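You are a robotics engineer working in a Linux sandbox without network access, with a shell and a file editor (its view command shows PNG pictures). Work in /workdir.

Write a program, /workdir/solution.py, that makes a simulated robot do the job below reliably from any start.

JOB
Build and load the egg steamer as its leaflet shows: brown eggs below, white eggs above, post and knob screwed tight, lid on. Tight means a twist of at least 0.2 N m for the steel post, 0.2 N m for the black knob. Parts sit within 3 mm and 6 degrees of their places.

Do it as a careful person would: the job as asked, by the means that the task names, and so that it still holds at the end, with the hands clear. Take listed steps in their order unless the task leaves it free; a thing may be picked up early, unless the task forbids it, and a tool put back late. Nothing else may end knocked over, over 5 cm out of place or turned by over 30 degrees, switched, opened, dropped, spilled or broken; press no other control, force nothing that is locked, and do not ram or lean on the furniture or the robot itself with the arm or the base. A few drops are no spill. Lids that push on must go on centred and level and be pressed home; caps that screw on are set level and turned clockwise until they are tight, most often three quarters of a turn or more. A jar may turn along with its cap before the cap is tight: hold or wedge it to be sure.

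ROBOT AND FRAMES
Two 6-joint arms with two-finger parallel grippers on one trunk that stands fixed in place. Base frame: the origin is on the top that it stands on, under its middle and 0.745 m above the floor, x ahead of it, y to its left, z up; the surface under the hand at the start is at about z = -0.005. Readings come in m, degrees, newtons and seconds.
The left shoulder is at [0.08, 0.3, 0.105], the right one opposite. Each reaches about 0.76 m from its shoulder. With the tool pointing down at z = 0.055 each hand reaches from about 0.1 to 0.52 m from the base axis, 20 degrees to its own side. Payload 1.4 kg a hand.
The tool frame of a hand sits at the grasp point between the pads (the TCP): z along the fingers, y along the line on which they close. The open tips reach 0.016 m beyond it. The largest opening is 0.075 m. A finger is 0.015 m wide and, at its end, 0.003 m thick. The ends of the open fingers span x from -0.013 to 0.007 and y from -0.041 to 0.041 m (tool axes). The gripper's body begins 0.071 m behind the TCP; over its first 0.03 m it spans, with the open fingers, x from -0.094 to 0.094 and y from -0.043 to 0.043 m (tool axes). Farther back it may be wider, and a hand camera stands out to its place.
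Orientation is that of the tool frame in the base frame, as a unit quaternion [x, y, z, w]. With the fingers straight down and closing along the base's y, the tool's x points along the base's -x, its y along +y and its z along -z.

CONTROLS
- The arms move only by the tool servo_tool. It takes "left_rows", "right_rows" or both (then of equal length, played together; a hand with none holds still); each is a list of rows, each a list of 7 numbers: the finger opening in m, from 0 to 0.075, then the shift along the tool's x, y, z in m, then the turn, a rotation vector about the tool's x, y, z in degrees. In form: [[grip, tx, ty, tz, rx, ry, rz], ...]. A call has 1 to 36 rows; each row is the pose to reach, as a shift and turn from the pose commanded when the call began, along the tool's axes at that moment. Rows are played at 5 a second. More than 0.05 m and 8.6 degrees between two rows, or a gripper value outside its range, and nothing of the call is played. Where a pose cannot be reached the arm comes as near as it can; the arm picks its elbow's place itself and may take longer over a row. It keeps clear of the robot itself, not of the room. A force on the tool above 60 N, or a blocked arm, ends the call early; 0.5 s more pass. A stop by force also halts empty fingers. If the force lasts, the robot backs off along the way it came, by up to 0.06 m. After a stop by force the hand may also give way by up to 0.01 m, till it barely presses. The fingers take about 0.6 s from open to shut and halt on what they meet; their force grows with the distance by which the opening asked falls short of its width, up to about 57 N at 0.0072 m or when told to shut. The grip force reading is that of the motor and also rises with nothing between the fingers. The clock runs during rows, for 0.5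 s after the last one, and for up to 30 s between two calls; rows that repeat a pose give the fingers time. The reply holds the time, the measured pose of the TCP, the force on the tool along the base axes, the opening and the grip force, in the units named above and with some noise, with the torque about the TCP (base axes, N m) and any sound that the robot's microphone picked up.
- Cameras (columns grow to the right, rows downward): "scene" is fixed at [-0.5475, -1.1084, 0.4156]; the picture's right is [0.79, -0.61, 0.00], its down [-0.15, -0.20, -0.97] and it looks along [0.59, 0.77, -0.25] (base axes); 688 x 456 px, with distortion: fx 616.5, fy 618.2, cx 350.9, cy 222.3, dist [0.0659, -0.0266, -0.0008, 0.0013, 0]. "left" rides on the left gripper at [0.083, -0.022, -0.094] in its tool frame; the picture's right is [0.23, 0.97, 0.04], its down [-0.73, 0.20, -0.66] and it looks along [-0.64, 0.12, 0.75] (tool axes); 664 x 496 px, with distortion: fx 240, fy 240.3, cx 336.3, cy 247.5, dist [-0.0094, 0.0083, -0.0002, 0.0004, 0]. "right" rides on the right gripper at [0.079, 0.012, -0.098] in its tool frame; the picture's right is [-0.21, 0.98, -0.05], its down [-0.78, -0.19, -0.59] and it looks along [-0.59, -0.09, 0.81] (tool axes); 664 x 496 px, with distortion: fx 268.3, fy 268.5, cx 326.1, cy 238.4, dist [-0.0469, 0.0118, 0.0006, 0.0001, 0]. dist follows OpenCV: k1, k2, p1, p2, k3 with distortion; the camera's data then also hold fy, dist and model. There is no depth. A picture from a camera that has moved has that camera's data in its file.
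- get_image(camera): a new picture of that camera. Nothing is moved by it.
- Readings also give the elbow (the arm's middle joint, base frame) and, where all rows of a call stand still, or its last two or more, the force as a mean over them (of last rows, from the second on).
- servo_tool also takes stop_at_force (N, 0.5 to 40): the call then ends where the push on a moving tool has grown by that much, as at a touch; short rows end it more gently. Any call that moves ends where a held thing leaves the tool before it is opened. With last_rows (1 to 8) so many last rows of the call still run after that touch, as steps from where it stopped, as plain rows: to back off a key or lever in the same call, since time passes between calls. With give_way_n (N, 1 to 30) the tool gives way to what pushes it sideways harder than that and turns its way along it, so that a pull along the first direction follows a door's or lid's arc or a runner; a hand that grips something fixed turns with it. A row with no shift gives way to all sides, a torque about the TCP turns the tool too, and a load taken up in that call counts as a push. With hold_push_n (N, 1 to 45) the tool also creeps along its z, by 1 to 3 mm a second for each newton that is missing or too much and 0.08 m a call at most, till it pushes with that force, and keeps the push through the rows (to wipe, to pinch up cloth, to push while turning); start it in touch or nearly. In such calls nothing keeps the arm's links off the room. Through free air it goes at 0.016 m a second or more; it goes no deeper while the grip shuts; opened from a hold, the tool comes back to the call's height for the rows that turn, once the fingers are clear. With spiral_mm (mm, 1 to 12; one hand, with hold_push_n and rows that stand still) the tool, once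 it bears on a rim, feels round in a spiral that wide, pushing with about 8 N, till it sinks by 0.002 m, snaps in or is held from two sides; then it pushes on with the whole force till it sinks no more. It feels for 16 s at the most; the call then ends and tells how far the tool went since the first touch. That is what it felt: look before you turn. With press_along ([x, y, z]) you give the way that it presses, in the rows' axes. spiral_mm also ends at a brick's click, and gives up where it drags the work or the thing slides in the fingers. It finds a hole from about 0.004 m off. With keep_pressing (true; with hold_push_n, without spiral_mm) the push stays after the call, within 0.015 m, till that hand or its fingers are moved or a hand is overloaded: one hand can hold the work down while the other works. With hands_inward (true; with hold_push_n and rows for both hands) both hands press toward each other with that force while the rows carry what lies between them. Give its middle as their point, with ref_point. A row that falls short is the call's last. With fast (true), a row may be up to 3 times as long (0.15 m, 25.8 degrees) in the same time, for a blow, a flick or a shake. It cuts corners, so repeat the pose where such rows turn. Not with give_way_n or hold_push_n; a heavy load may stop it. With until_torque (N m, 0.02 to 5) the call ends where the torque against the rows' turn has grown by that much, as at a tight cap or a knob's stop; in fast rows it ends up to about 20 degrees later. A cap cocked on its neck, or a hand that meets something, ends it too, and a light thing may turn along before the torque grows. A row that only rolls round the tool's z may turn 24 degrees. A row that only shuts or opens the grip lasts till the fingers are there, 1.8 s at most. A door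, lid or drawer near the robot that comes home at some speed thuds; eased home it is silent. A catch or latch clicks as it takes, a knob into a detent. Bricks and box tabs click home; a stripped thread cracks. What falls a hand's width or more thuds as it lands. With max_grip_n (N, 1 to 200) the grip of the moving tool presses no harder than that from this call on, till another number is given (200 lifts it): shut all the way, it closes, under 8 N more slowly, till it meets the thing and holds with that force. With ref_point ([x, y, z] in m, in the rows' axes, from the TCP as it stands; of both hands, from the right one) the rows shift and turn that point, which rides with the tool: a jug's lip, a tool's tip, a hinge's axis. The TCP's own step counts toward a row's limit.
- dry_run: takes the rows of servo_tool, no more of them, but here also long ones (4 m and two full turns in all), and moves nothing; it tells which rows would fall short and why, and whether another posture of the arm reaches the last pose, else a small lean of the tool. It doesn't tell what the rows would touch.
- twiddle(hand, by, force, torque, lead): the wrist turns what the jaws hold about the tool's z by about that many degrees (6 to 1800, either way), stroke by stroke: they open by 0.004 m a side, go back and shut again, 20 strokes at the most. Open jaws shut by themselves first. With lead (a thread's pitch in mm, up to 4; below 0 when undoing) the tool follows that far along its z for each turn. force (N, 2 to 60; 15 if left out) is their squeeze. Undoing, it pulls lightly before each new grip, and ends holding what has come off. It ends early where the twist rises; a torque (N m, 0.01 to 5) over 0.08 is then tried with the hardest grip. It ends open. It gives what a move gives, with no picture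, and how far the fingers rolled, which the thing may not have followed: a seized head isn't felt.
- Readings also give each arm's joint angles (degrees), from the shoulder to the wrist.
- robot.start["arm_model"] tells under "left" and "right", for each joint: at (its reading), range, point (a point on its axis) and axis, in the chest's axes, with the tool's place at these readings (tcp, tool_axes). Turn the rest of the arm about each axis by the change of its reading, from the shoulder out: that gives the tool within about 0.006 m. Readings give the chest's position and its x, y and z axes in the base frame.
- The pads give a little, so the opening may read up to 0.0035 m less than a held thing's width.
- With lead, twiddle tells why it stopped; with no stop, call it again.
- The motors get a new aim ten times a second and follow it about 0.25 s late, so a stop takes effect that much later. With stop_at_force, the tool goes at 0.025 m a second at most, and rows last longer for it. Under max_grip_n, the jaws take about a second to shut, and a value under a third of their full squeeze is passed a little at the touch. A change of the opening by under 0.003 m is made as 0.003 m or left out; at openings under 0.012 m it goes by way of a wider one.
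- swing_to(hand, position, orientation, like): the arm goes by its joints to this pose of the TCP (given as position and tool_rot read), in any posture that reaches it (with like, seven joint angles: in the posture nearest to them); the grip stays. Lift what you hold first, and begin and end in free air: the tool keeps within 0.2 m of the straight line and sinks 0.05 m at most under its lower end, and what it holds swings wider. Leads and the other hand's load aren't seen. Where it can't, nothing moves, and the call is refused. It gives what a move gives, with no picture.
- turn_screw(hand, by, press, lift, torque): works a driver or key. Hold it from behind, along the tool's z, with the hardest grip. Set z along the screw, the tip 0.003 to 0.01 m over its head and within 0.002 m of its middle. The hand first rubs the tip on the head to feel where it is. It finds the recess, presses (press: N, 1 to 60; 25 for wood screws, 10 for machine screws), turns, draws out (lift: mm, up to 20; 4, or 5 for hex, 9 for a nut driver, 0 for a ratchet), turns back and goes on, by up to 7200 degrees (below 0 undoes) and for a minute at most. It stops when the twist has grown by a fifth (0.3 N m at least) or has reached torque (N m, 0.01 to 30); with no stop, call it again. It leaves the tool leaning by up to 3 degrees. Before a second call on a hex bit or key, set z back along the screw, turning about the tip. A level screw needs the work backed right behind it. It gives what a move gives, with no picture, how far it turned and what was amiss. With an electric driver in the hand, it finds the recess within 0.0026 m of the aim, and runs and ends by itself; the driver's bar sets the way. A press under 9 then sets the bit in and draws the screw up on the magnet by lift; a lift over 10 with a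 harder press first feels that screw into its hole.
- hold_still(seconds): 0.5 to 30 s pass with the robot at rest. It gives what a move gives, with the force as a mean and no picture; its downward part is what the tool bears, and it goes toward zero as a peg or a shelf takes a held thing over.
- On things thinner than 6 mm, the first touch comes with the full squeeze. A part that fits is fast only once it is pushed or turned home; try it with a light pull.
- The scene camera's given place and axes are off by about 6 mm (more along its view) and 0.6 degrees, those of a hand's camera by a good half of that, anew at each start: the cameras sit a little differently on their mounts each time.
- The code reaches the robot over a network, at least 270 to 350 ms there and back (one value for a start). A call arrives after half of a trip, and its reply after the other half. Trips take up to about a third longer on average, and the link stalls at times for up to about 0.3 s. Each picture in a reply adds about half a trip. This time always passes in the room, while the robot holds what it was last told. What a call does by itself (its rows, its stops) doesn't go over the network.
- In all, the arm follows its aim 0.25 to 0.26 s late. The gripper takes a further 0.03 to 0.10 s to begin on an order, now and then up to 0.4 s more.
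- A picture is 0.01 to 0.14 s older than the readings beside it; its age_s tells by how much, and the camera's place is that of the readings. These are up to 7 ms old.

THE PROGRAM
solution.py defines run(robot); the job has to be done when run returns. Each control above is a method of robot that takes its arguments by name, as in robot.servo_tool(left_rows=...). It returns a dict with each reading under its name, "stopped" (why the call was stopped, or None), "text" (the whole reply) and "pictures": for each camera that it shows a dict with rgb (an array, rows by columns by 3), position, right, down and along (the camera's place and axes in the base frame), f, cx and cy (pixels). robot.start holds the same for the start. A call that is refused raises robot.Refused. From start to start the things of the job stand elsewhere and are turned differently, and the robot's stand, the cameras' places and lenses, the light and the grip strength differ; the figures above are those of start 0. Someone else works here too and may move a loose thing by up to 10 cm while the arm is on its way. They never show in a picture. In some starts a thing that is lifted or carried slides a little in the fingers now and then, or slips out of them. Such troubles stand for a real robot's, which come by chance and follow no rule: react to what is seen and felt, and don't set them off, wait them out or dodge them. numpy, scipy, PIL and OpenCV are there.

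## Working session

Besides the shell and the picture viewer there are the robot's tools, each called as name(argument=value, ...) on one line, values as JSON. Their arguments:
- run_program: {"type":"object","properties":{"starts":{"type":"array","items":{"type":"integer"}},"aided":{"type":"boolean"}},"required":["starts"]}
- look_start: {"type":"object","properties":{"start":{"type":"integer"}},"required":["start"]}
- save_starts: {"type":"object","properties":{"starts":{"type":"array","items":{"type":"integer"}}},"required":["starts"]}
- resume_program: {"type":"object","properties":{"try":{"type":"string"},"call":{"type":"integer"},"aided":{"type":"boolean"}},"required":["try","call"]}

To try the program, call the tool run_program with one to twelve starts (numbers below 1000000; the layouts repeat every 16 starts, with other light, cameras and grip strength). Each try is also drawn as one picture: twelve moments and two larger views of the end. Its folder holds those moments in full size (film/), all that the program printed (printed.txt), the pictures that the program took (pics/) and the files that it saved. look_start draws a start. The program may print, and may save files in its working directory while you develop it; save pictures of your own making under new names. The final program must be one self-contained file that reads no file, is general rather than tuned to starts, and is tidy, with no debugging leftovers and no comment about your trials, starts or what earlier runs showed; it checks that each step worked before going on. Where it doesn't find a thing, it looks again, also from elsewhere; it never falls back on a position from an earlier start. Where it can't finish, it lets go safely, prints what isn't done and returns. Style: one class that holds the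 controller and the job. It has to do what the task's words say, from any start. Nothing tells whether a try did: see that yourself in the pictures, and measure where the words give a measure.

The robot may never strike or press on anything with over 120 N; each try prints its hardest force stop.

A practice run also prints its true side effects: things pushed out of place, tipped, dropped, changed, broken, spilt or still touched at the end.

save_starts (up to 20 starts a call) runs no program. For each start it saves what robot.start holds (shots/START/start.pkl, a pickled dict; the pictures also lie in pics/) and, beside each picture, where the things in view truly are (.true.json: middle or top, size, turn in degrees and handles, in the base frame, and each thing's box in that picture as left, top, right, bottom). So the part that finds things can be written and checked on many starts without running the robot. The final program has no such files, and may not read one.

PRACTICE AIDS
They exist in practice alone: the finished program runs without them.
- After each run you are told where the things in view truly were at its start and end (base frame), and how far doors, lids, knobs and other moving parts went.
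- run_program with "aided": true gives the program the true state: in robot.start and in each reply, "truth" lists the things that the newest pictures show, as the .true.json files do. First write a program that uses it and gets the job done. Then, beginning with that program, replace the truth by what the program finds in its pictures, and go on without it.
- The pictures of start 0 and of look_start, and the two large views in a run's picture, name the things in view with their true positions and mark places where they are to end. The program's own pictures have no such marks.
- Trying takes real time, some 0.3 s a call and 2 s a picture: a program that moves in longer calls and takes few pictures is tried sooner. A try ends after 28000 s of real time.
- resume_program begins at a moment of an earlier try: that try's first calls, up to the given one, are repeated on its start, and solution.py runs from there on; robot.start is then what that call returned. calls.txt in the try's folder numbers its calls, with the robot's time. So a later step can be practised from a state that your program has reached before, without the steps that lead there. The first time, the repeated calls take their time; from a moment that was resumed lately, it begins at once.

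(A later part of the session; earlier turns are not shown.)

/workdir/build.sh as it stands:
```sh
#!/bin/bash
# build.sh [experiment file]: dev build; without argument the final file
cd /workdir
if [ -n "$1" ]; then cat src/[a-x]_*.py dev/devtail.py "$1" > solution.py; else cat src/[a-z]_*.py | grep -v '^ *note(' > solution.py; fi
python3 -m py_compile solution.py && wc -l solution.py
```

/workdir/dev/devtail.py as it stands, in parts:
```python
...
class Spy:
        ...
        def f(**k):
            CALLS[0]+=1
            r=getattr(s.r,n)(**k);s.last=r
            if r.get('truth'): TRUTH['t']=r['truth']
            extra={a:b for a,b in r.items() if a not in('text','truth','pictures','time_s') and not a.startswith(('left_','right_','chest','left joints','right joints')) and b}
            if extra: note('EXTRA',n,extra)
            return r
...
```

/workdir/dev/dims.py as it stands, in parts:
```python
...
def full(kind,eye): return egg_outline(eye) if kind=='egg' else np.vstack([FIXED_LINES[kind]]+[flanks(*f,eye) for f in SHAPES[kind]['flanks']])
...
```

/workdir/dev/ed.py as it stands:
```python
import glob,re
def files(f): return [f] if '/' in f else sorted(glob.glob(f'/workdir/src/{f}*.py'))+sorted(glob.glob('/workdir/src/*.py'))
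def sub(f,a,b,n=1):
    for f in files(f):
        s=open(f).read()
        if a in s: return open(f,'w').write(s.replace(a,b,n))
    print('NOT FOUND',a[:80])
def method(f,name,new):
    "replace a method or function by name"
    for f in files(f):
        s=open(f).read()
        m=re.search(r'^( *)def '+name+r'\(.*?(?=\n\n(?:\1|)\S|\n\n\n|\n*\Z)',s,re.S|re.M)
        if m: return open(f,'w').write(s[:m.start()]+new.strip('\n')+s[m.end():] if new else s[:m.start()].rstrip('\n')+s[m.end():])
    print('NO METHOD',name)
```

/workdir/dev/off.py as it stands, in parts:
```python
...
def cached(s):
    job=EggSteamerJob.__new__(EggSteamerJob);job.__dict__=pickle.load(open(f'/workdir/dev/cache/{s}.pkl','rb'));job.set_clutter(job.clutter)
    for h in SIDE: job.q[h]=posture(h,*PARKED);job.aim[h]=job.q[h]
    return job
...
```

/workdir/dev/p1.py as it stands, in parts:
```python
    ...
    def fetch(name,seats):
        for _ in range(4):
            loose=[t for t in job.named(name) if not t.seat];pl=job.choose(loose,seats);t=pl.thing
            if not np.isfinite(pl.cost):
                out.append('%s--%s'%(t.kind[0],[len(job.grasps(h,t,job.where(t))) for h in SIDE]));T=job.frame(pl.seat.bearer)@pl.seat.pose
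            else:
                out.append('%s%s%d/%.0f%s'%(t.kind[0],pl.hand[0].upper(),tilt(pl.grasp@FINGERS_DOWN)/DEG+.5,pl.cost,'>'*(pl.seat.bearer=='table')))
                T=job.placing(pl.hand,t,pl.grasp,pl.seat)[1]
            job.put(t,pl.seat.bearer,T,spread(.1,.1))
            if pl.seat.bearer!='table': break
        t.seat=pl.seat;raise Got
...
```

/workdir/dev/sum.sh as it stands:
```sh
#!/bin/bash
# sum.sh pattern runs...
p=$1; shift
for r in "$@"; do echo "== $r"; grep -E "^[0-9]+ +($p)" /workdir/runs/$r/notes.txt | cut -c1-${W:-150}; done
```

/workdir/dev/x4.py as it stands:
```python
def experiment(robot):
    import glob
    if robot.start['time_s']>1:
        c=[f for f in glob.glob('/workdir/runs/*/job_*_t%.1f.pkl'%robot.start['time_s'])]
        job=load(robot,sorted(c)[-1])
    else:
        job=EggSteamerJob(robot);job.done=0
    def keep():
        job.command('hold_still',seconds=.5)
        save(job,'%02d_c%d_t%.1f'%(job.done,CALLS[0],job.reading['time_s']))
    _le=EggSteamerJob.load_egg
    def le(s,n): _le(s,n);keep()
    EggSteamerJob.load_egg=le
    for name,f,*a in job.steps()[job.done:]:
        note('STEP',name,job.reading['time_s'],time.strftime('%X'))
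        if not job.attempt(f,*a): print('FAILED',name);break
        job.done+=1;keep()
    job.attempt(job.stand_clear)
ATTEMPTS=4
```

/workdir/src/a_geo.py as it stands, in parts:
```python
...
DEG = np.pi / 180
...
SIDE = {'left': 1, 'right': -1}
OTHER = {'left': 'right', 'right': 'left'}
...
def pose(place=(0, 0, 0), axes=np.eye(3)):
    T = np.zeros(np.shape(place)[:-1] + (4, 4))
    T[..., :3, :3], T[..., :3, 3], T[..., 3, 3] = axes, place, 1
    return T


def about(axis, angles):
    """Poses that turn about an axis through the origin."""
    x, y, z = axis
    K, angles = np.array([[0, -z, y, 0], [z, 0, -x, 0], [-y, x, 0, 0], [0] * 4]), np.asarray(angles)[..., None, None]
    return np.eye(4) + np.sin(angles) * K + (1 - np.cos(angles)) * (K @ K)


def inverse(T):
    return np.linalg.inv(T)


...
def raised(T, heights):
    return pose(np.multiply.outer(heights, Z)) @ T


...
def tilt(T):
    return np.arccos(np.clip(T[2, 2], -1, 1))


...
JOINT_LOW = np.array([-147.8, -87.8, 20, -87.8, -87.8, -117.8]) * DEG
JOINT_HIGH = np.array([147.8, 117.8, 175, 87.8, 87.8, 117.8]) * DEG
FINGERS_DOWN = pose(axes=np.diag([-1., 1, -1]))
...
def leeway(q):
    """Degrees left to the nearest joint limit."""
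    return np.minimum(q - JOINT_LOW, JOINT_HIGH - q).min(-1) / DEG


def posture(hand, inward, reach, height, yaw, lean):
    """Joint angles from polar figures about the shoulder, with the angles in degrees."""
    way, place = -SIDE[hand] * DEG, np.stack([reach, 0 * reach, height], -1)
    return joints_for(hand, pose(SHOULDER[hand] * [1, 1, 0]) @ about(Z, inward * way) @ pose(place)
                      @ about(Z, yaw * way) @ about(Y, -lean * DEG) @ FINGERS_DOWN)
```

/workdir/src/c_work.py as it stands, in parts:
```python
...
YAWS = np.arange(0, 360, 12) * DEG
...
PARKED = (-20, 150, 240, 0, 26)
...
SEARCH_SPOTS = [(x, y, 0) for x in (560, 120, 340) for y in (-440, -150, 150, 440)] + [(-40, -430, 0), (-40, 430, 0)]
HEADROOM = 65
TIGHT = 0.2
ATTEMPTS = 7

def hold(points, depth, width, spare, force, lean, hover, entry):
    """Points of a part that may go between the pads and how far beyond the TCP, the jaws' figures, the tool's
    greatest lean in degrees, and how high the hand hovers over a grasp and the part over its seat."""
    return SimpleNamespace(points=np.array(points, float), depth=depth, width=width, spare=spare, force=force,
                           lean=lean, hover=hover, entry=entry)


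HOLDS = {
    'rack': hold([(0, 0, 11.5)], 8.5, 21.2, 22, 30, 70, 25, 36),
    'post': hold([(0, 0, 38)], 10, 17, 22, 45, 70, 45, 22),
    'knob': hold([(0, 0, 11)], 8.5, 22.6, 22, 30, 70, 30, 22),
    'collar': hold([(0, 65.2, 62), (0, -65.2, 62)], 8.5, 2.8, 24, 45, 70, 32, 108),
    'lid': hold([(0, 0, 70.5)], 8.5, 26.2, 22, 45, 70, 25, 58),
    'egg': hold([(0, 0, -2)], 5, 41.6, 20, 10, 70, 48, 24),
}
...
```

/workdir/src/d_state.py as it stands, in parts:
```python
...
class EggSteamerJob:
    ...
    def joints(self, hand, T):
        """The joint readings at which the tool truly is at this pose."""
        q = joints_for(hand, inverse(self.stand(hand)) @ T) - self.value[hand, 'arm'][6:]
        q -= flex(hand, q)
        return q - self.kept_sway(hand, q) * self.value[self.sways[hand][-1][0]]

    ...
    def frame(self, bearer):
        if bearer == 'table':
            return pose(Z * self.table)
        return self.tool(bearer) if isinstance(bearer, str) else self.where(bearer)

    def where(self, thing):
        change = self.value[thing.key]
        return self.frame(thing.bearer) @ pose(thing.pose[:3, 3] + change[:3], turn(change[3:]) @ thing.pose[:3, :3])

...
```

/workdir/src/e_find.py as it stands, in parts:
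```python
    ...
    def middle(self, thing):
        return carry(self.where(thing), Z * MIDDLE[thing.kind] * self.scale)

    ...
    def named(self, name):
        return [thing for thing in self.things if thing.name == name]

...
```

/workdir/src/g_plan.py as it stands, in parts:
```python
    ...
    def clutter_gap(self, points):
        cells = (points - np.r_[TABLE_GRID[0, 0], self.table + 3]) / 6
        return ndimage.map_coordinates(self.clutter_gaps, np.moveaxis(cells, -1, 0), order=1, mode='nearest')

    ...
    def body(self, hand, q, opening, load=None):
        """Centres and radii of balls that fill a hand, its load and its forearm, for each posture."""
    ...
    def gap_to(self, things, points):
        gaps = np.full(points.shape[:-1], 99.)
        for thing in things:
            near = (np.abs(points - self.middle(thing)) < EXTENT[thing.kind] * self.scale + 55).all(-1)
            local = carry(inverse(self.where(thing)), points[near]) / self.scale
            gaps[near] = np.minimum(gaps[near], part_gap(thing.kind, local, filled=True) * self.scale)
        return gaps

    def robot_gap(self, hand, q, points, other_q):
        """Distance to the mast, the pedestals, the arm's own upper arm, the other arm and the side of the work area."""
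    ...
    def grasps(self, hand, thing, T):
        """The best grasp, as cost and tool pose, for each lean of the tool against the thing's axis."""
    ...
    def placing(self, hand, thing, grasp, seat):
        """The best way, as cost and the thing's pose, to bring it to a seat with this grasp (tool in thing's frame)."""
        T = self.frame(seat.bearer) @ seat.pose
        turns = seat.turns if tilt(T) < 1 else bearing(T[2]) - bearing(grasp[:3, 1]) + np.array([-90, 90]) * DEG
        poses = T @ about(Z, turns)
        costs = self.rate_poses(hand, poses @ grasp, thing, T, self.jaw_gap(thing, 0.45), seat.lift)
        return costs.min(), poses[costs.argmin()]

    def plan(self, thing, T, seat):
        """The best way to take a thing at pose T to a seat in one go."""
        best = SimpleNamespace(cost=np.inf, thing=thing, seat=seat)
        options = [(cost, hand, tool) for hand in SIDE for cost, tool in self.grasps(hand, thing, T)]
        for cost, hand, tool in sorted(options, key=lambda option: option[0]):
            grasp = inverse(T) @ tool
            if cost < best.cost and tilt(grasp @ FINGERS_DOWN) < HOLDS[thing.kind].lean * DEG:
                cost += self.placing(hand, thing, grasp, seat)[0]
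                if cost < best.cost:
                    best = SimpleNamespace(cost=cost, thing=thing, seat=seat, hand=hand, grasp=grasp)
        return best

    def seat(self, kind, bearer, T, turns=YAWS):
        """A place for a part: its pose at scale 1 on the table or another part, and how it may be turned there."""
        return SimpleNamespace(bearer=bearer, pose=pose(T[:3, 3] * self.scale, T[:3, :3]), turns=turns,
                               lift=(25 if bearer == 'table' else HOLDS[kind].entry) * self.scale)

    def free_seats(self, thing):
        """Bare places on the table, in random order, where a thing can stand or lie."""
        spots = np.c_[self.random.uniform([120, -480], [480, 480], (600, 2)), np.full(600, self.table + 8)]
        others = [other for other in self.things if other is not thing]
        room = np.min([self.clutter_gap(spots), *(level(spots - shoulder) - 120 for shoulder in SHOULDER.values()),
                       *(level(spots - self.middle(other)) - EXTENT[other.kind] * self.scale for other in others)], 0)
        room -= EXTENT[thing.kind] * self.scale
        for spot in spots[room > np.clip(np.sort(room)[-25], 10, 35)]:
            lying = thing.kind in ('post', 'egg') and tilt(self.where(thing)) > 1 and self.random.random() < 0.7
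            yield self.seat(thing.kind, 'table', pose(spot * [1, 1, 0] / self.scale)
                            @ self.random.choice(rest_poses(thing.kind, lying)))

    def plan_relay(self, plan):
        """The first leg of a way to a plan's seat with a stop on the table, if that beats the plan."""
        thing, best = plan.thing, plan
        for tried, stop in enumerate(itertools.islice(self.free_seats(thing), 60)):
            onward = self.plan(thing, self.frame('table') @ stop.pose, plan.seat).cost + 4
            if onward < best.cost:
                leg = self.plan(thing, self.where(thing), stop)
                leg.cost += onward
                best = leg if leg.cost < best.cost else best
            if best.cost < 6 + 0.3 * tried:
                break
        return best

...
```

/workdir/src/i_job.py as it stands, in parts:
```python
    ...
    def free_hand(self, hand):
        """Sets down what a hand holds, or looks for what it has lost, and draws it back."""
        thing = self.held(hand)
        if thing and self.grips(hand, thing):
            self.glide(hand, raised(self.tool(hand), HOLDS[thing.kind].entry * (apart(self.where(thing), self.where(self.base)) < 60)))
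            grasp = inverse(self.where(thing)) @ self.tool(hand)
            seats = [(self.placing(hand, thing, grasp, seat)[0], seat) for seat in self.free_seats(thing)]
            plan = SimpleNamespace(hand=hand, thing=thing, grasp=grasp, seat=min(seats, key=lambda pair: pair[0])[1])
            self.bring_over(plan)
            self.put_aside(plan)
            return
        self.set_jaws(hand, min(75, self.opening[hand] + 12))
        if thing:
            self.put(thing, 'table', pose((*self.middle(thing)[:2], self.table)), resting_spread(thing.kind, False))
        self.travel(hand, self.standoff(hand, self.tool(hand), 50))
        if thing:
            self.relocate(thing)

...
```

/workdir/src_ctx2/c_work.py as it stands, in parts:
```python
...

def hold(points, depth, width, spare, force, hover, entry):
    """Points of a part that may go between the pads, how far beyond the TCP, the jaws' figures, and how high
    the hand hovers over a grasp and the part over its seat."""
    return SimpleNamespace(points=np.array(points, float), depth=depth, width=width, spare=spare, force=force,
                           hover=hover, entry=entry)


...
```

```bash
cd /workdir; export OMP_NUM_THREADS=1 OPENBLAS_NUM_THREADS=1; PYTHONPATH=dev python3 - <<'E'
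from ed import *
sub('g_',"if cost < best.cost and tilt(grasp @ FINGERS_DOWN) < HOLDS[thing.kind].lean * DEG:","if cost < best.cost and (tilt(seat.pose) > 1 or tilt(grasp @ FINGERS_DOWN) < MOST_LEAN):")
sub('c_w',"def hold(points, depth, width, spare, force, lean, hover, entry):","def hold(points, depth, width, spare, force, hover, entry):")
sub('c_w',"""the jaws' figures, the tool's
    greatest lean in degrees, and how""","""the jaws' figures,
    and how""")
sub('c_w',"lean=lean, ","")
for a in ("30, 70, 25","45, 70, 45","30, 70, 30","45, 70, 32","45, 70, 25","10, 70, 48"): sub('c_w',a,a.replace(' 70,',''))
sub('c_w',"HEADROOM = 65\n","MOST_LEAN = 72 * DEG\nHEADROOM = 65\n")
E
cd dev; (timeout 560 python3 p1.py 0 3 5 8 > /tmp/a 2>&1 & timeout 560 python3 p1.py 10 12 13 14 >/tmp/b 2>&1; wait); cat /tmp/a /tmp/b
```

```text
 0 rR8/0 pR90/4> pR60/0 (r168) (r168) eR8/0 eL24/0 eR32/0 cR32/0 rL24/0 kR16/0 (r168) (r168) eR16/0 eL24/0 eR16/0 lR32/0 7s
 3 rR8/0 pR110/6> pL50/2 (r168) (r168) eL8/0 eL8/0 eL24/0 cR24/0 rL24/0 kR25/0 (r168) (r168) eL16/0 eL24/0 eR34/3 lR32/0 7s
 5 rR8/0 pR110/12> pR64/1 (r168) (r168) eR8/0 eL24/0 eR16/0 cR24/0 rR24/0 kR16/0 (r168) (r168) eR16/0 eR16/0 eL24/0 lR32/0 8s
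 8 rR8/0 pR90/6> pR70/2 (r168) (r168) eR0/0 eL24/0 e--[6, 0] cR24/0 rL24/0 kR16/0 (r168) (r168) eL24/0 eR24/0 eL60/7> eL58/3 lR32/0 9s
10 rR8/0 pR90/4> pR60/0 (r168) (r168) eR8/0 eL24/0 eR40/1 cR32/0 rR24/0 kR24/0 (r168) (r168) eR24/0 eL32/0 eR25/1 lR40/1 7s
12 rR8/0 p--[0, 4] (r96) (r96) eR8/0 eR0/0 eR24/1 cR32/1 rR0/4 kR24/1 (r48) (r48) eR24/0 eR24/1 eR32/2 lR40/1 8s
13 rR8/0 pR110/5> pR64/0 (r168) (r168) eR8/0 eR8/0 eR32/0 cR32/0 rR24/0 kR16/0 (r168) (r168) eR16/0 eR24/0 eL32/0 lR40/1 8s
14 rL8/0 pR90/4> pL60/0 (l168) (l168) eL8/0 eL8/0 eL25/1 cL32/0 rL40/1 kL24/0 (l168) (l168) eL16/0 eL24/0 eL110/11> eL64/6 lL40/1 7s
```

```bash
cd /workdir/dev; export OMP_NUM_THREADS=1 OPENBLAS_NUM_THREADS=1; python3 - <<'E'
from off import *
job=cached(12);job.caution=0
for P in [(-50,210,230,0,25),(-20,150,240,0,26),(-50,150,240,0,26),(-60,150,240,0,26),(-75,150,240,0,26),(-90,150,240,0,26)]:
    q=posture('left',*P);p,r=job.body('left',q[None],75);print(P,q/DEG,(p[0]+r[:,None]).max(0),(p[0]-r[:,None]).min(0),(job.robot_gap('left',q[None],p,q)-r).min())
E
cd ..; sed -i 's/^PARKED = .*/PARKED = (-60, 150, 240, 0, 26)/' src/c_work.py; cd dev; python3 p1.py 12 8
```

```text
(-50, 210, 230, 0, 25) [ 50.   -21.3   97.84  78.47   0.     0.  ] [272.07 539.38 504.38] [-38.8  191.85 212.53] 0.6233406998185274
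(-20, 150, 240, 0, 26) [ 20.   -32.22 100.36  85.86  -0.    -0.  ] [265.27 422.26 513.27] [-103.49  208.69  223.01] 32.804548411020164
(-50, 150, 240, 0, 26) [ 50.   -32.22 100.36  85.86   0.     0.  ] [232.05 491.52 513.27] [-67.63 157.48 222.57] 33.21276254165002
(-60, 150, 240, 0, 26) [ 60.   -32.22 100.36  85.86   0.     0.  ] [210.51 504.56 513.27] [-50.39 145.41 222.19] 33.430011292811756
(-75, 150, 240, 0, 26) [ 75.   -32.22 100.36  85.86   0.    -0.  ] [170.46 513.11 513.27] [-21.26 133.34 221.58] 26.890628746980042
(-90, 150, 240, 0, 26) [ 90.   -32.22 100.36  85.86  -0.     0.  ] [123.58 508.02 513.27] [ -5.78 129.23 220.98] 31.978771176880002
12 rR8/0 p--[0, 4] (r96) (r96) eR8/0 eR0/0 eR24/1 cR32/1 rR0/4 kR24/1 (r48) (r48) eR24/0 eR24/1 eR32/2 lR40/1 8s
 8 rR8/0 pR90/6> pR70/2 (r168) (r168) eR0/0 eL24/0 e--[6, 0] cR24/0 rL24/0 kR16/0 (r168) (r168) eL24/0 eR24/0 eL60/7> eL58/3 lR32/0 8s
```

```bash
cd /workdir/dev; export OMP_NUM_THREADS=1 OPENBLAS_NUM_THREADS=1; cat >> off.py <<'E'
def why(job,hand,tool,thing,opening=40,lift=22):
    q=job.joints(hand,raised(tool,np.array([0,1.])*lift));p,r=job.body(hand,q,opening);o=[t for t in job.things if t is not thing]
    j=np.minimum(q-JOINT_LOW,JOINT_HIGH-q).min(0).argmin();g=job.robot_gap(hand,q,p,posture(OTHER[hand],*PARKED))-r
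    return 'lee %.0f(j%d) things %.0f robot %.0f(b%d) clut %.0f table %.0f'%(leeway(q).min(),j+1,(job.gap_to(o,p)-r).min(),g.min(),g.min(0).argmin()-len(r),(job.clutter_gap(p)-r).min(),(p[...,2]-job.table-r).min()),leeway(q).min()
E
python3 - <<'E'
from off import *
job=cached(12);job.caution=0;k=job.scale;base=job.named('steamer base')[0];t=job.named('steel post')[0]
print(k,[(o.name,job.middle(o)[:2].astype(int).tolist()) for o in job.things])
T=job.where(base)@pose(Z*47.5*k)
for h in SIDE:
  for lean in(-70,-60,-50,46,52,58,64,75):
    for y in YAWS[::2]:
        tool=pose(T[:3,3])@about(Z,y)@pose(Z*38*k)@about(Y,-lean*DEG)@FINGERS_DOWN@pose(-10*Z)
        s,l=why(job,h,tool,t)
        if l>-2: print(h,lean,int(y/DEG+.5),s)
E
```

```text
0.9780403309430422 [('steamer base', [195, -350]), ('egg rack', [88, -550]), ('egg rack', [435, -27]), ('glass collar', [344, -499]), ('brown egg', [146, -97]), ('brown egg', [405, 122]), ('brown egg', [23, -117]), ('glass lid', [379, -222]), ('white egg', [201, -214]), ('white egg', [99, 22]), ('white egg', [193, 226]), ('black knob', [193, -601]), ('steel post', [231, -512])]
left 52 288 lee 7(j3) things 28 robot 14(b-6) clut 63 table 62
left 58 264 lee 26(j3) things -4 robot 40(b-24) clut 98 table 47
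left 58 288 lee 32(j3) things 28 robot 16(b-21) clut 56 table 47
left 58 312 lee 5(j3) things 28 robot -28(b-9) clut 9 table 47
left 64 264 lee 41(j3) things -19 robot 40(b-24) clut 95 table 32
left 64 288 lee 45(j3) things 28 robot 13(b-21) clut 48 table 32
left 64 312 lee 29(j3) things 28 robot -23(b-9) clut -1 table 32
left 75 240 lee 35(j3) things 5 robot 56(b-58) clut 101 table 5
left 75 264 lee 58(j3) things -32 robot 40(b-24) clut 83 table 5
left 75 288 lee 61(j3) things 23 robot 9(b-13) clut 33 table 5
left 75 312 lee 49(j3) things 28 robot -41(b-6) clut -14 table 5
right -70 96 lee 2(j4) things -13 robot 3(b-9) clut 48 table 22
right -70 120 lee 8(j4) things 10 robot -12(b-61) clut 8 table 22
right -70 144 lee 2(j4) things 11 robot -57(b-11) clut -21 table 22
right -70 168 lee -1(j1) things 11 robot -72(b-11) clut -17 table 22
right -70 192 lee 8(j4) things 11 robot -23(b-15) clut 11 table 22
right -70 216 lee 4(j4) things 6 robot 9(b-13) clut 50 table 22
right -60 96 lee 4(j4) things -0 robot 20(b-67) clut 57 table 41
right -60 120 lee 6(j4) things 14 robot -16(b-63) clut 14 table 41
right -60 192 lee 5(j4) things 23 robot -26(b-17) clut 16 table 41
right -60 216 lee 4(j4) things 20 robot 13(b-13) clut 58 table 41
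right -60 240 lee -2(j4) things 20 robot 36(b-21) clut 94 table 41
right -50 72 lee -1(j4) things 11 robot 31(b-9) clut 99 table 61
right -50 96 lee 5(j4) things 14 robot 23(b-68) clut 64 table 61
right -50 120 lee 5(j4) things 26 robot -18(b-65) clut 25 table 61
right -50 192 lee 4(j4) things 30 robot -31(b-19) clut 25 table 61
right -50 216 lee 5(j4) things 30 robot 13(b-22) clut 66 table 61
right -50 240 lee 1(j4) things 30 robot 39(b-21) clut 98 table 61
right 46 0 lee 25(j4) things 29 robot -47(b-9) clut 27 table 76
right 46 24 lee 11(j4) things 29 robot 8(b-9) clut 66 table 76
right 46 48 lee -2(j4) things 29 robot 32(b-70) clut 101 table 76
right 46 288 lee 8(j4) things 29 robot 22(b-21) clut 95 table 76
right 46 312 lee 23(j4) things 29 robot 3(b-9) clut 51 table 76
right 46 336 lee 18(j2) things 29 robot -55(b-9) clut 25 table 76
right 52 0 lee 23(j3) things 28 robot -48(b-9) clut 13 table 61
right 52 24 lee 7(j4) things 28 robot 7(b-9) clut 59 table 61
right 52 288 lee 4(j4) things 18 robot 18(b-21) clut 89 table 61
right 52 312 lee 20(j4) things 28 robot 0(b-8) clut 42 table 61
right 52 336 lee 10(j2) things 28 robot -56(b-9) clut 10 table 61
right 58 0 lee 19(j4) things 28 robot -45(b-9) clut 1 table 46
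right 58 24 lee 1(j4) things 28 robot 7(b-9) clut 52 table 46
right 58 288 lee -2(j4) things 7 robot 14(b-21) clut 83 table 46
right 58 312 lee 15(j4) things 28 robot -4(b-8) clut 34 table 46
right 58 336 lee 1(j2) things 28 robot -52(b-9) clut -4 table 46
right 64 0 lee 10(j4) things 29 robot -39(b-9) clut -6 table 31
right 64 312 lee 6(j4) things 28 robot -10(b-13) clut 28 table 31
```

```bash
cd /workdir; export OMP_NUM_THREADS=1 OPENBLAS_NUM_THREADS=1; PYTHONPATH=dev python3 - <<'E'
from ed import *
sub('g_',"def free_seats(self, thing):","def free_seats(self, thing, count):")
sub('g_',"Bare places on the table, in random order, where","Random bare places on the table where")
sub('g_',"for spot in spots[room > np.clip(np.sort(room)[-25], 10, 35)]:","for spot in self.random.choice(spots[room >= min(np.sort(room)[-40], 35)], count):")
sub('g_',"(600, 2)), np.full(600,","(1500, 2)), np.full(1500,")
sub('g_',"enumerate(itertools.islice(self.free_seats(thing), 60))","enumerate(self.free_seats(thing, 600))")
sub('g_',"best.cost < 6 + 0.3 * tried","best.cost < 5 + 0.05 * tried")
sub('i_',"self.free_seats(thing)]","self.free_seats(thing, 60)]")
E
cd dev; python3 p1.py 12; sed 's/^            if not np.isfinite(pl.cost):/            if not np.isfinite(pl.cost):\n                dbg(job,pl)/' p1.py > p3.py; cat > /tmp/h.py <<'E'
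def dbg(job,pl):
    T=job.frame(pl.seat.bearer)@pl.seat.pose;t=pl.thing;print(T[:3,3],job.middle(t),tilt(job.where(t))/DEG,[int(tilt(inverse(job.where(t))@g@FINGERS_DOWN)/DEG) for c,g in job.grasps('left',t,job.where(t))])
    for h in SIDE:
      for lean in(0,24,46,58,64):
        print(h,lean,job.placing(h,t,about(Y,-lean*DEG)@FINGERS_DOWN@pose(-5*Z),pl.seat)[0])
E
cat /tmp/h.py p3.py > p4.py; python3 p4.py 8
```

```text
12 rR8/0 pR90/12> pR70/8 (r96) (r96) eR8/0 eR0/0 eR24/1 cR32/1 rR0/4 kR24/1 (r48) (r48) eR24/0 eR24/1 eR32/2 lR40/1 22s
 8 rR8/0 pR90/5> pR64/1 (r168) (r168) eR0/0 eL24/0 eL90/10> eR58/6 cR24/0 rL24/0 kR16/0 (r168) (r168) eL24/0 eR24/0 eR90/6> eL64/1 lR32/0 22s
```

```bash
cd /workdir; export OMP_NUM_THREADS=1 OPENBLAS_NUM_THREADS=1; sed -i 's/min(np.sort(room)\[-40\], 35)/min(np.sort(room)[-40], 15)/' src/g_plan.py; cd dev; python3 p1.py 12 14; cd ..; ./build.sh dev/x4.py
```

```text
12 rR8/0 pR90/15> pL70/5> pL64/1 (r96) (r96) eR8/0 eR0/0 eR24/1 cR32/1 rR0/4 kR24/1 (r48) (r48) eR24/0 eR24/1 eR32/2 lR40/1 21s
14 rL8/0 pL110/5> pL64/0 (l168) (l168) eL8/0 eL8/0 eL25/1 cL32/0 rL40/1 kL24/0 (l168) (l168) eL16/0 eL24/0 eL110/6> eL58/1 lL40/1 8s
1919 solution.py
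```

run_program(starts=[60,53,56,62], aided=true)

```text
start 60: the program ran to its end; ended at 2218 s after 1108 calls; force stops 0; side effects: none; picture: runs/019_start60/film.png
truly, at the start (base frame, m): steamer base middle [0.196, -0.355, 0.026], turned -108.0 degrees; egg rack middle [0.09, -0.556, 0.005], turned -178.0 degrees; glass collar middle [0.347, -0.504, 0.035], turned -180.0 degrees; egg rack middle [0.437, -0.03, 0.005], turned -16.0 degrees; glass lid middle [0.381, -0.225, 0.036], turned 8.0 degrees; brown egg middle [0.407, 0.121, 0.024], turned -22.0 degrees; brown egg middle [0.024, -0.12, 0.024], turned -112.0 degrees; brown egg middle [0.147, -0.099, 0.024], turned -179.0 degrees; white egg middle [0.099, 0.02, 0.024], turned 22.0 degrees; white egg middle [0.194, 0.226, 0.024], turned 116.0 degrees; white egg middle [0.202, -0.217, 0.024], turned -21.0 degrees; steel post middle [0.233, -0.519, 0.007], turned -107.0 degrees; black knob middle [0.196, -0.606, 0.01], turned -40.0 degrees; egg steamer leaflet middle [0.609, -0.298, 0.134], turned -96.0 degrees; egg holder middle [0.266, 0.029, 0.005], turned -95.0 degrees
truly, at the end (base frame, m): steamer base middle [0.196, -0.355, 0.026], turned -109.0 degrees; egg rack middle [0.195, -0.355, 0.037], turned -169.0 degrees; glass collar middle [0.196, -0.356, 0.066], turned 176.0 degrees; egg rack middle [0.195, -0.356, 0.103], turned 56.0 degrees; glass lid middle [0.195, -0.356, 0.135], turned 0.0 degrees; brown egg middle [0.188, -0.32, 0.049], turned -22.0 degrees; brown egg middle [0.168, -0.378, 0.049], turned 142.0 degrees; brown egg middle [0.229, -0.367, 0.049], turned 125.0 degrees; white egg middle [0.225, -0.376, 0.115], turned 174.0 degrees; white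 egg middle [0.163, -0.372, 0.115], turned 56.0 degrees; white egg middle [0.198, -0.32, 0.115], turned -69.0 degrees; steel post middle [0.196, -0.355, 0.082], turned 176.0 degrees; yellow topping pot middle [0.103, -0.704, 0.022], turned 41.0 degrees; purple topping pot middle [0.222, -0.709, 0.022], turned 31.0 degrees; red topping pot middle [0.086, -0.771, 0.022], turned 51.0 degrees
Trouble: the right arm was stopped: right hand out of reach, approached as far as the arm can
Trouble: the brown egg does not sit in its place

start 53: the program ran to its end; ended at 924 s after 384 calls; force stops 0; side effects: none; picture: runs/019_start53/film.png
truly, at the start (base frame, m): steamer base middle [0.279, -0.112, 0.027], turned -88.0 degrees; egg rack middle [0.231, -0.353, 0.005], turned 8.0 degrees; glass collar middle [0.506, -0.292, 0.036], turned 70.0 degrees; egg rack middle [0.458, 0.06, 0.005], turned 49.0 degrees; glass lid middle [0.481, -0.131, 0.038], turned 84.0 degrees; brown egg middle [0.427, 0.206, 0.025], turned -101.0 degrees; brown egg middle [0.024, 0.139, 0.025], turned 172.0 degrees; brown egg middle [0.186, -0.166, 0.025], turned 67.0 degrees; white egg middle [0.32, 0.289, 0.025], turned 139.0 degrees; white egg middle [0.139, 0.021, 0.025], turned -168.0 degrees; white egg middle [0.109, -0.065, 0.025], turned 100.0 degrees; steel post middle [0.376, -0.297, 0.007], turned -27.0 degrees; black knob middle [0.546, -0.438, 0.01], turned 3.0 degrees; egg holder middle [0.271, 0.122, 0.006], turned -88.0 degrees; yellow topping pot middle [0.294, -0.557, 0.022], turned 103.0 degrees; purple topping pot middle [0.42, -0.595, 0.022], turned 101.0 degrees
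truly, at the end (base frame, m): steamer base middle [0.279, -0.112, 0.027], turned -88.0 degrees; egg rack middle [0.278, -0.112, 0.039], turned 102.0 degrees; glass collar middle [0.506, -0.292, 0.036], turned 70.0 degrees; egg rack middle [0.458, 0.06, 0.005], turned 49.0 degrees; glass lid middle [0.481, -0.131, 0.038], turned 84.0 degrees; brown egg middle [0.253, -0.084, 0.051], turned -104.0 degrees; brown egg middle [0.266, -0.148, 0.051], turned 108.0 degrees; brown egg middle [0.092, -0.157, 0.019], turned 91.0 degrees; white egg middle [0.32, 0.289, 0.025], turned 139.0 degrees; white egg middle [0.139, 0.021, 0.025], turned -168.0 degrees; white egg middle [0.109, -0.065, 0.025], turned 100.0 degrees; steel post middle [0.279, -0.112, 0.086], turned 153.0 degrees; black knob middle [0.546, -0.438, 0.01], turned 3.0 degrees; yellow topping pot middle [0.294, -0.557, 0.022], turned 103.0 degrees; red topping pot middle [0.266, -0.672, 0.022], turned 72.0 degrees; purple topping pot middle [0.42, -0.595, 0.022], turned 101.0 degrees
Trouble: the left arm was stopped: left hand out of reach, approached as far as the arm can
Trouble: the right arm was stopped: right hand out of reach, approached as far as the arm can
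Trouble: the left arm was stopped: left hand out of reach, approached as far as the arm can
Trouble: the left arm was stopped: left hand out of reach, approached as far as the arm can
FAILED the brown eggs

start 56: the program ran to its end; ended at 2708 s after 934 calls; force stops 0; side effects: egg holder was pushed out of place; picture: runs/019_start56/film.png
truly, at the start (base frame, m): steamer base middle [0.234, -0.109, 0.028], turned -11.0 degrees; egg rack middle [0.211, -0.343, 0.007], turned -93.0 degrees; glass collar middle [0.413, -0.121, 0.037], turned 97.0 degrees; egg rack middle [0.505, 0.151, 0.007], turned -86.0 degrees; glass lid middle [0.37, -0.345, 0.038], turned -122.0 degrees; brown egg middle [0.364, 0.341, 0.02], turned -55.0 degrees; brown egg middle [0.082, 0.076, 0.026], turned 3.0 degrees; brown egg middle [0.22, 0.455, 0.02], turned 164.0 degrees; white egg middle [0.462, 0.028, 0.026], turned -114.0 degrees; white egg middle [0.353, -0.044, 0.02], turned 175.0 degrees; white egg middle [0.13, 0.187, 0.026], turned 11.0 degrees; steel post middle [0.264, -0.486, 0.008], turned -37.0 degrees; black knob middle [0.091, -0.485, 0.011], turned -176.0 degrees; egg holder middle [0.31, 0.136, 0.007], turned -108.0 degrees; egg steamer leaflet middle [0.638, -0.183, 0.142], turned -101.0 degrees; purple topping pot middle [0.21, -0.587, 0.024], turned 103.0 degrees
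truly, at the end (base frame, m): steamer base middle [0.236, -0.107, 0.028], turned -29.0 degrees; egg rack middle [0.236, -0.108, 0.039], turned 32.0 degrees; glass collar middle [0.236, -0.108, 0.069], turned 120.0 degrees; egg rack middle [0.236, -0.108, 0.106], turned -87.0 degrees; glass lid middle [0.37, -0.345, 0.038], turned -122.0 degrees; brown egg middle [0.253, -0.076, 0.052], turned 97.0 degrees; brown egg middle [0.255, -0.139, 0.052], turned -42.0 degrees; brown egg middle [0.199, -0.109, 0.052], turned -153.0 degrees; white egg middle [0.462, 0.028, 0.026], turned -114.0 degrees; white egg middle [0.364, -0.05, 0.02], turned -158.0 degrees; white egg middle [0.13, 0.187, 0.026], turned 11.0 degrees; steel post middle [0.236, -0.107, 0.085], turned 149.0 degrees; black knob middle [0.08, -0.483, 0.01], turned -178.0 degrees; yellow topping pot middle [0.096, -0.549, 0.024], turned 46.0 degrees; purple topping pot middle [0.21, -0.587, 0.024], turned 103.0 degrees; red topping pot middle [0.071, -0.623, 0.024], turned 61.0 degrees
Trouble: the left arm was stopped: left hand out of reach, approached as far as the arm can
Trouble: it found no way there; nothing moved
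Trouble: it found no way there; nothing moved
Trouble: it found no way there; nothing moved
Trouble: the right arm was stopped: right hand out of reach, approached as far as the arm can
Trouble: the left arm was stopped: left hand out of reach, approached as far as the arm can
Trouble: neither hand can take the black knob
FAILED setting the knob on the post

start 62: the program ran to its end; ended at 2098 s after 980 calls; force stops 0; side effects: none; picture: runs/019_start62/film.png
truly, at the start (base frame, m): steamer base middle [0.259, 0.195, 0.031], turned 175.0 degrees; egg rack middle [0.299, -0.008, 0.008], turned 2.0 degrees; glass collar middle [0.494, 0.124, 0.041], turned -22.0 degrees; egg rack middle [0.659, 0.42, 0.008], turned -38.0 degrees; glass lid middle [0.457, -0.11, 0.042], turned 63.0 degrees; brown egg middle [0.505, 0.562, 0.029], turned 174.0 degrees; brown egg middle [0.239, 0.493, 0.029], turned 178.0 degrees; brown egg middle [0.342, 0.364, 0.036], turned -104.0 degrees; white egg middle [0.558, 0.284, 0.029], turned 9.0 degrees; white egg middle [0.239, 0.41, 0.029], turned -6.0 degrees; white egg middle [0.49, 0.339, 0.029], turned 15.0 degrees; steel post middle [0.167, -0.01, 0.01], turned 170.0 degrees; black knob middle [0.132, -0.186, 0.013], turned -38.0 degrees; purple topping pot middle [0.298, -0.303, 0.024], turned 26.0 degrees; bamboo turntable middle [0.411, -0.457, 0.016], turned -117.0 degrees; yellow topping pot middle [0.195, -0.217, 0.024], turned 47.0 degrees
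truly, at the end (base frame, m): steamer base middle [0.269, 0.191, 0.031], turned 139.0 degrees; egg rack middle [0.269, 0.191, 0.043], turned 17.0 degrees; glass collar middle [0.269, 0.191, 0.075], turned 138.0 degrees; egg rack middle [0.268, 0.191, 0.117], turned 120.0 degrees; glass lid middle [0.269, 0.191, 0.153], turned 77.0 degrees; brown egg middle [0.296, 0.221, 0.057], turned -162.0 degrees; white egg middle [0.233, 0.21, 0.13], turned -11.0 degrees; white egg middle [0.303, 0.211, 0.13], turned -10.0 degrees; white egg middle [0.269, 0.151, 0.13], turned -43.0 degrees; black knob middle [0.269, 0.191, 0.139], turned 10.0 degrees; green topping pot middle [0.138, -0.493, 0.024], turned 111.0 degrees; blue topping pot middle [0.23, -0.462, 0.024], turned 80.0 degrees; red topping pot middle [0.17, -0.342, 0.024], turned 68.0 degrees; carousel base middle [0.197, -0.576, 0.035], turned -102.0 degrees; purple topping pot middle [0.298, -0.303, 0.024], turned 26.0 degrees; yellow topping pot middle [0.195, -0.217, 0.024], turned 47.0 degrees
Trouble: the left arm was stopped: left hand out of reach, approached as far as the arm can
Trouble: the glass collar does not sit in its place
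Trouble: the left arm was stopped: left hand out of reach, approached as far as the arm can
Trouble: the left arm was stopped: left hand out of reach, approached as far as the arm can
```

```bash
cd /workdir; W=260 dev/sum.sh 'EXTRA' 019_start60 019_start53 019_start56 019_start62 | sed 's/hand out of reach, approached as far as the arm can//; s/EXTRA servo_tool//'; W=90 dev/sum.sh 'PICK|PECKS|RELOC|TROUBLE|TIGHT|LEAN|LOST' 019_start60 019_start53 019_start56 019_start62 | sed 's/hand out of reach.*//' | tr '\n' ';'
```

```text
== 019_start60
107  {'right ': "row 5 (row 5: the arm would meet the robot's body; short by 0.003 m and 2.0 degrees)"}
== 019_start53
340  {'left ': "row 3 (row 3: the arm would meet the robot's body; short by 0.004 m and 1.0 degrees)"}
353  {'right ': "row 3 (row 3: the arm would meet the robot's body; short by 0.005 m and 0.0 degrees)"}
365  {'left ': "row 4 (row 4: the arm would meet the robot's body; short by 0.004 m and 0.0 degrees)"}
376  {'left ': "row 4 (row 4: the arm would meet the robot's body; short by 0.005 m and 0.0 degrees)"}
== 019_start56
388  {'left ': "row 1 (row 1: the arm can't take that pose from this posture; short by 0.0 m and 5.0 degrees)"}
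640  {'right ': 'row 22 (row 22: the arm would meet the other arm; short by 0.012 m and 2.0 degrees)'}
643  {'left ': 'row 1 (row 1: the arm would meet the other arm; short by 0.006 m and 1.0 degrees)'}
755  {'left ': "row 18 (row 18: the arm would meet the robot's body; short by 0.025 m and 4.0 degrees)"}
843  {'right ': 'row 23 (row 23: joint 1 at its end (1 is at the shoulder); short by 0.021 m and 7.0 degrees)'}
885  {'left ': "row 30 (row 30: the arm would meet the robot's body; short by 0.019 m and 2.0 degrees)"}
== 019_start62
263  {'left ': "row 1 (row 1: the arm can't take that pose from this posture; short by 0.0 m and 4.0 degrees)"}
553  {'left ': "row 5 (row 5: the arm would meet the robot's body; short by 0.003 m and 1.0 degrees)"}
779  {'left ': "row 1 (row 1: the arm can't take that pose from this posture; short by 0.0 m and 3.0 degrees)"}
== 019_start60;41 PICK egg rack right 0.12 lean 8.00 ;59 PECKS egg rack 1;64 PICK steel post right 9.77 lean 90.00 RELAY;89 PICK steel post right 3.64 lean 70.00 ;108 TROUBLE the right arm was stopped: right ;130 PICK steel post right 1.16 lean 40.00 ;133 RELOCATE steel post [349.06 251.31  32.68] 0;141 PICK steel post right 1.29 lean 46.00 ;177 PECKS steel post 7;359 TIGHT steel post 0.32;365 PICK brown egg right 0.05 lean 8.00 ;392 TROUBLE the brown egg does not sit in its place ;396 PICK brown egg right 0.19 lean 0.00 ;422 PICK brown egg right 0.29 lean 0.00 ;447 PICK brown egg left 0.62 lean 46.00 ;483 LEAN (np.float64(2.7), 3) (np.float64(0.6), 0) (np.float64(6.7), 8);483 PICK brown egg right 1.09 lean 24.00 ;516 LEAN (np.float64(1.3), 0) (np.float64(3.6), 3) (np.float64(2.6), 3);517 PICK glass collar right 0.91 lean 32.00 ;537 PECKS glass collar 1;541 PICK egg rack right 3.47 lean 0.00 ;562 PECKS egg rack 1;567 PICK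 black knob right 0.48 lean 24.00 ;588 PECKS black knob 1;968 TIGHT black knob 0.34;974 PICK white egg right 0.77 lean 40.00 ;1003 PICK white egg right 1.40 lean 24.00 ;1034 PICK white egg right 1.65 lean 24.00 ;1069 LEAN (np.float64(0.6), 1) (np.float64(1.5), 1) (np.float64(1.3), 1);1070 PICK glass lid right 1.14 lean 40.00 ;1098 PECKS glass lid 1;== 019_start53;41 PICK egg rack right 0.04 lean 8.00 ;62 PECKS egg rack 1;67 PICK steel post right 10.99 lean 110.00 RELAY;87 PICK steel post right 0.30 lean 64.00 ;112 PECKS steel post 2;223 TIGHT steel post 0.32;229 PICK brown egg right 0.05 lean 8.00 ;233 RELOCATE brown egg [ 185.72 -165.1    24.52] 0;241 PICK brown egg right 0.16 lean 16.00 ;269 PICK brown egg left 0.17 lean 24.00 ;331 PICK brown egg left 5.73 lean 110.00 RELAY;341 TROUBLE the left arm was stopped: left ;345 PICK brown egg right 6.29 lean 90.00 RELAY;354 TROUBLE the right arm was stopped: right ;358 PICK brown egg left 5.67 lean 110.00 RELAY;366 TROUBLE the left arm was stopped: left ;370 PICK brown egg left 7.57 lean 110.00 RELAY;377 TROUBLE the left arm was stopped: left ;== 019_start56;117 PICK egg rack right 0.04 lean 8.00 ;140 PECKS egg rack 1;145 PICK steel post right 4.32 lean 90.00 RELAY;169 PICK steel post right 0.30 lean 64.00 ;191 PECKS steel post 1;300 TIGHT steel post 0.34;320 PICK brown egg right 0.09 lean 8.00 ;345 PICK brown egg left 7.41 lean 90.00 RELAY;368 PICK brown egg left 0.73 lean 58.00 ;370 PICK brown egg left 0.10 lean 58.00 ;374 PICK brown egg left 3.43 lean 58.00 ;389 TROUBLE the left arm was stopped: left ;393 PICK brown egg left 6.06 lean 90.00 RELAY;396 PICK brown egg left 3.42 lean 58.00 ;411 RELOCATE brown egg [163.88 111.88  16.84] 0;430 PICK brown egg left 3.66 lean 58.00 ;443 LOST STEAMER;473 PICK brown egg left 5.79 lean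 110.00 RELAY;495 PICK brown egg left 1.64 lean 52.00 ;538 LEAN (np.float64(14.5), 16) (np.float64(9.5), 10) (np.float64(0.6), 1);538 PICK brown egg left 0.16 lean 32.00 ;569 PICK brown egg left 0.58 lean 46.00 ;615 LEAN (np.float64(1.5), 2) (np.float64(0.8), 1) (np.float64(1.2), 2);616 PICK glass collar right 0.29 lean 24.00 ;631 LOST STEAMER;641 TROUBLE it found no way there; nothing moved Traceback (most recent call last):;644 TROUBLE it found no way there; nothing moved Traceback (most recent call last):;661 PICK glass collar right 0.29 lean 24.00 ;677 LOST STEAMER;696 PECKS glass collar 1;700 PICK egg rack left 0.57 lean 24.00 ;727 PECKS egg rack 4;732 PICK black knob right 0.13 lean 16.00 ;747 RELOCATE black knob [  91.28 -487.22   10.52] 0;756 TROUBLE it found no way there; nothing moved Traceback (most recent call last):;844 TROUBLE the right arm was stopped: right ;875 RELOCATE black knob [  81.04 -484.36    9.83] 0;886 TROUBLE the left arm was stopped: left ;916 RELOCATE black knob [  81.47 -484.09    9.84] 0;928 TROUBLE neither hand can take the black knob ;== 019_start62;41 PICK egg rack left 0.05 lean 8.00 ;66 PECKS egg rack 1;71 PICK steel post right 5.05 lean 90.00 RELAY;96 PICK steel post right 1.00 lean 64.00 ;132 PECKS steel post 11;264 TROUBLE the left arm was stopped: left ;324 TIGHT steel post 0.24;334 PICK brown egg left 0.05 lean 8.00 ;360 PICK brown egg left 0.07 lean 8.00 ;386 PICK brown egg left 0.19 lean 24.00 ;425 LEAN (np.float64(2.1), 2) (np.float64(2.7), 3) (np.float64(0.6), 0);426 PICK glass collar left 0.43 lean 32.00 ;440 LOST STEAMER;461 PECKS glass collar 1;464 TROUBLE the glass collar does not sit in its place ;468 PICK glass collar left 0.44 lean 32.00 ;485 LOST STEAMER;508 PECKS glass collar 1;512 PICK egg rack left 0.48 lean 40.00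 ;537 PECKS egg rack 3;542 PICK black knob left 0.21 lean 24.00 ;554 TROUBLE the left arm was stopped: left ;558 PICK black knob left 0.22 lean 24.00 ;563 RELOCATE black knob [ 132.8  -185.97   11.46] 0;572 PICK black knob left 0.21 lean 24.00 ;603 PECKS black knob 5;780 TROUBLE the left arm was stopped: left ;843 TIGHT black knob 0.26;853 PICK white egg left 0.17 lean 16.00 ;881 PICK white egg left 0.21 lean 16.00 ;904 PICK white egg left 0.23 lean 24.00 ;941 LEAN (np.float64(1.9), 2) (np.float64(2.4), 2) (np.float64(1.3), 2);942 PICK glass lid left 0.54 lean 40.00 ;970 PECKS glass lid 1;
```

```bash
cd /workdir; sed -n '262,266p' runs/019_start62/calls.txt | cut -c1-600; awk '$1>=255 && $1<=266' runs/019_start62/notes.txt | cut -c1-200;  awk '$1>=384 && $1<=390' runs/019_start56/notes.txt | cut -c1-200; cat dev/x5.py dev/dry.py
```

```text
262 564.3 s servo_tool
263 566.0 s servo_tool
264 567.1 s swing_to
265 568.8 s servo_tool
266 572.7 s servo_tool
257 approach [ 0.94 -0.04 -0.76] dq [-0.05  0.03  0.11 -0.36 -0.13  0.01] sag [-0.31 -0.08  0.07 -0.32 -0.27 -0.26] F [0.2, 0.5, 1.5]
258 SHUT 17.90 58.40
259 ROLL 5.00 0.20 [-2.3, 0.8, 10.4] ('rel', 230.0, 'z', 52.0, 'base', [261.0, 197.0], 119.0)
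260 ROLL 10.00 0.20 [-1.5, 0.5, 10.1] ('rel', 230.0, 'z', 52.0, 'base', [261.0, 197.0], 115.0)
261 ROLL 15.00 0.29 [0.3, 0.9, 11.4] ('rel', 230.0, 'z', 52.0, 'base', [262.0, 197.0], 110.0)
262 ROLL 20.00 0.25 [-2.0, 2.0, 9.6] ('rel', 230.0, 'z', 52.0, 'base', [262.0, 197.0], 106.0)
263 EXTRA servo_tool {'left hand out of reach, approached as far as the arm can': "row 1 (row 1: the arm can't take that pose from this posture; short by 0.0 m and 4.0 degrees)"}
264 TROUBLE the left arm was stopped: left hand out of reach, approached as far as the arm can 
265 path 121 380.99 True False
384 approach [ 0.11 -0.13  3.24] dq [ 0.32 -0.16 -0.23  0.77  0.56  0.4 ] sag [-0.17  1.26  1.19 -2.03 -1.65 -1.08] F [0.8, 3.6, 11.9]
385  sight brown egg 0.30 0.83 1.00 2.93
385  sight brown egg 2.50 0.90 1.00 1.11
385  sight brown egg 8 0.87 1.00 0.19
385 look left [True]
385   est brown egg [163.03 116.39  18.31] z0 18.3 tilt 106.4 true ([164.0, 117.0, 20.0], 96, -33.0, [-8.0, 47.0])
386 approach [ 1.01 -3.12 18.07] dq [ 0.03 -2.49 -1.16  3.76  1.19 -0.42] sag [-0.45  1.39  1.39 -2.5  -2.13 -1.42] F [2.3, 1.5, 24.5]
387 gripped 33.60 41.69 8.70
388 EXTRA servo_tool {'left hand out of reach, approached as far as the arm can': "row 1 (row 1: the arm can't take that pose from this posture; short by 0.0 m and 5.0 degrees)"}
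389 TROUBLE the left arm was stopped: left hand out of reach, approached as far as the arm can 
390 path 0 136.04 True True
def experiment(robot):
    job=EggSteamerJob(robot);D=[];rng=np.random.default_rng(1)
    for h in SIDE: job.rest(h)
    for h in SIDE:
        for P in((0,230,150,0,0),(0,230,150,75,0),(0,230,150,-75,0),(50,230,150,0,0),(50,240,150,70,0),(40,240,150,-70,0)):
            job.travel(h,posture(h,*P));T0=tool_at(h,job.aim[h])
            n=0
            while n<22:
                F=(rng.uniform(-40,40),rng.uniform(40,130),rng.uniform(15,150),P[3]+rng.uniform(-40,40),rng.uniform(-30,30)) if P[0]==0 else (rng.uniform(80,100),rng.uniform(200,380),rng.uniform(15,120),P[3]+rng.uniform(-40,40),rng.uniform(-20,40))
                q=posture(h,*F)
                if leeway(q)<3: continue
                n+=1;T=tool_at(h,q);m=untwist(inverse(T0)@T)
                r=robot.r.dry_run(**{h+'_rows':[[.06,*(m[:3]/1000),*(m[3:]/DEG)]]})
                D.append((h,T0,m,r['text']))
        job.travel(h,posture(h,0,330,150,0,5))
    pickle.dump((D,job.mount),open('dry.pkl','wb'))
from off import *
import re
D,mount=pickle.load(open('../runs/018_start7/dry.pkl','rb'));j=cached(7);j.mount=mount;j.tool=lambda h,q:tool_at(h,q)
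R=[]
for i,(h,T0,m,t) in enumerate(D):
    g=re.search(r'short by ([\d.]+) m',t);short=float(g[1])*1000 if g else 0
    T=T0@twist(m*(1-short/np.linalg.norm(m[:3])));q=joints_for(h,T)[None];p,r=j.body(h,q,60)
    gp=(j.robot_gap(h,q,p,posture(OTHER[h],0,330,150,0,5))-r)[0];k=gp.argmin()
    R.append((i//22,short>0,gp[k],k-len(r),p[0,k],T[:3,3]))
for g in range(12):
    a=sorted([x for x in R if x[0]==g and x[1]],key=lambda x:-x[2]);b=[x[2] for x in R if x[0]==g and not x[1]]
    print(g,'stop',[int(x[2]) for x in a],'free',b and int(min(b)))
    for x in a[:2]: print('      ',x[3],x[4].round(),x[5].round())
```

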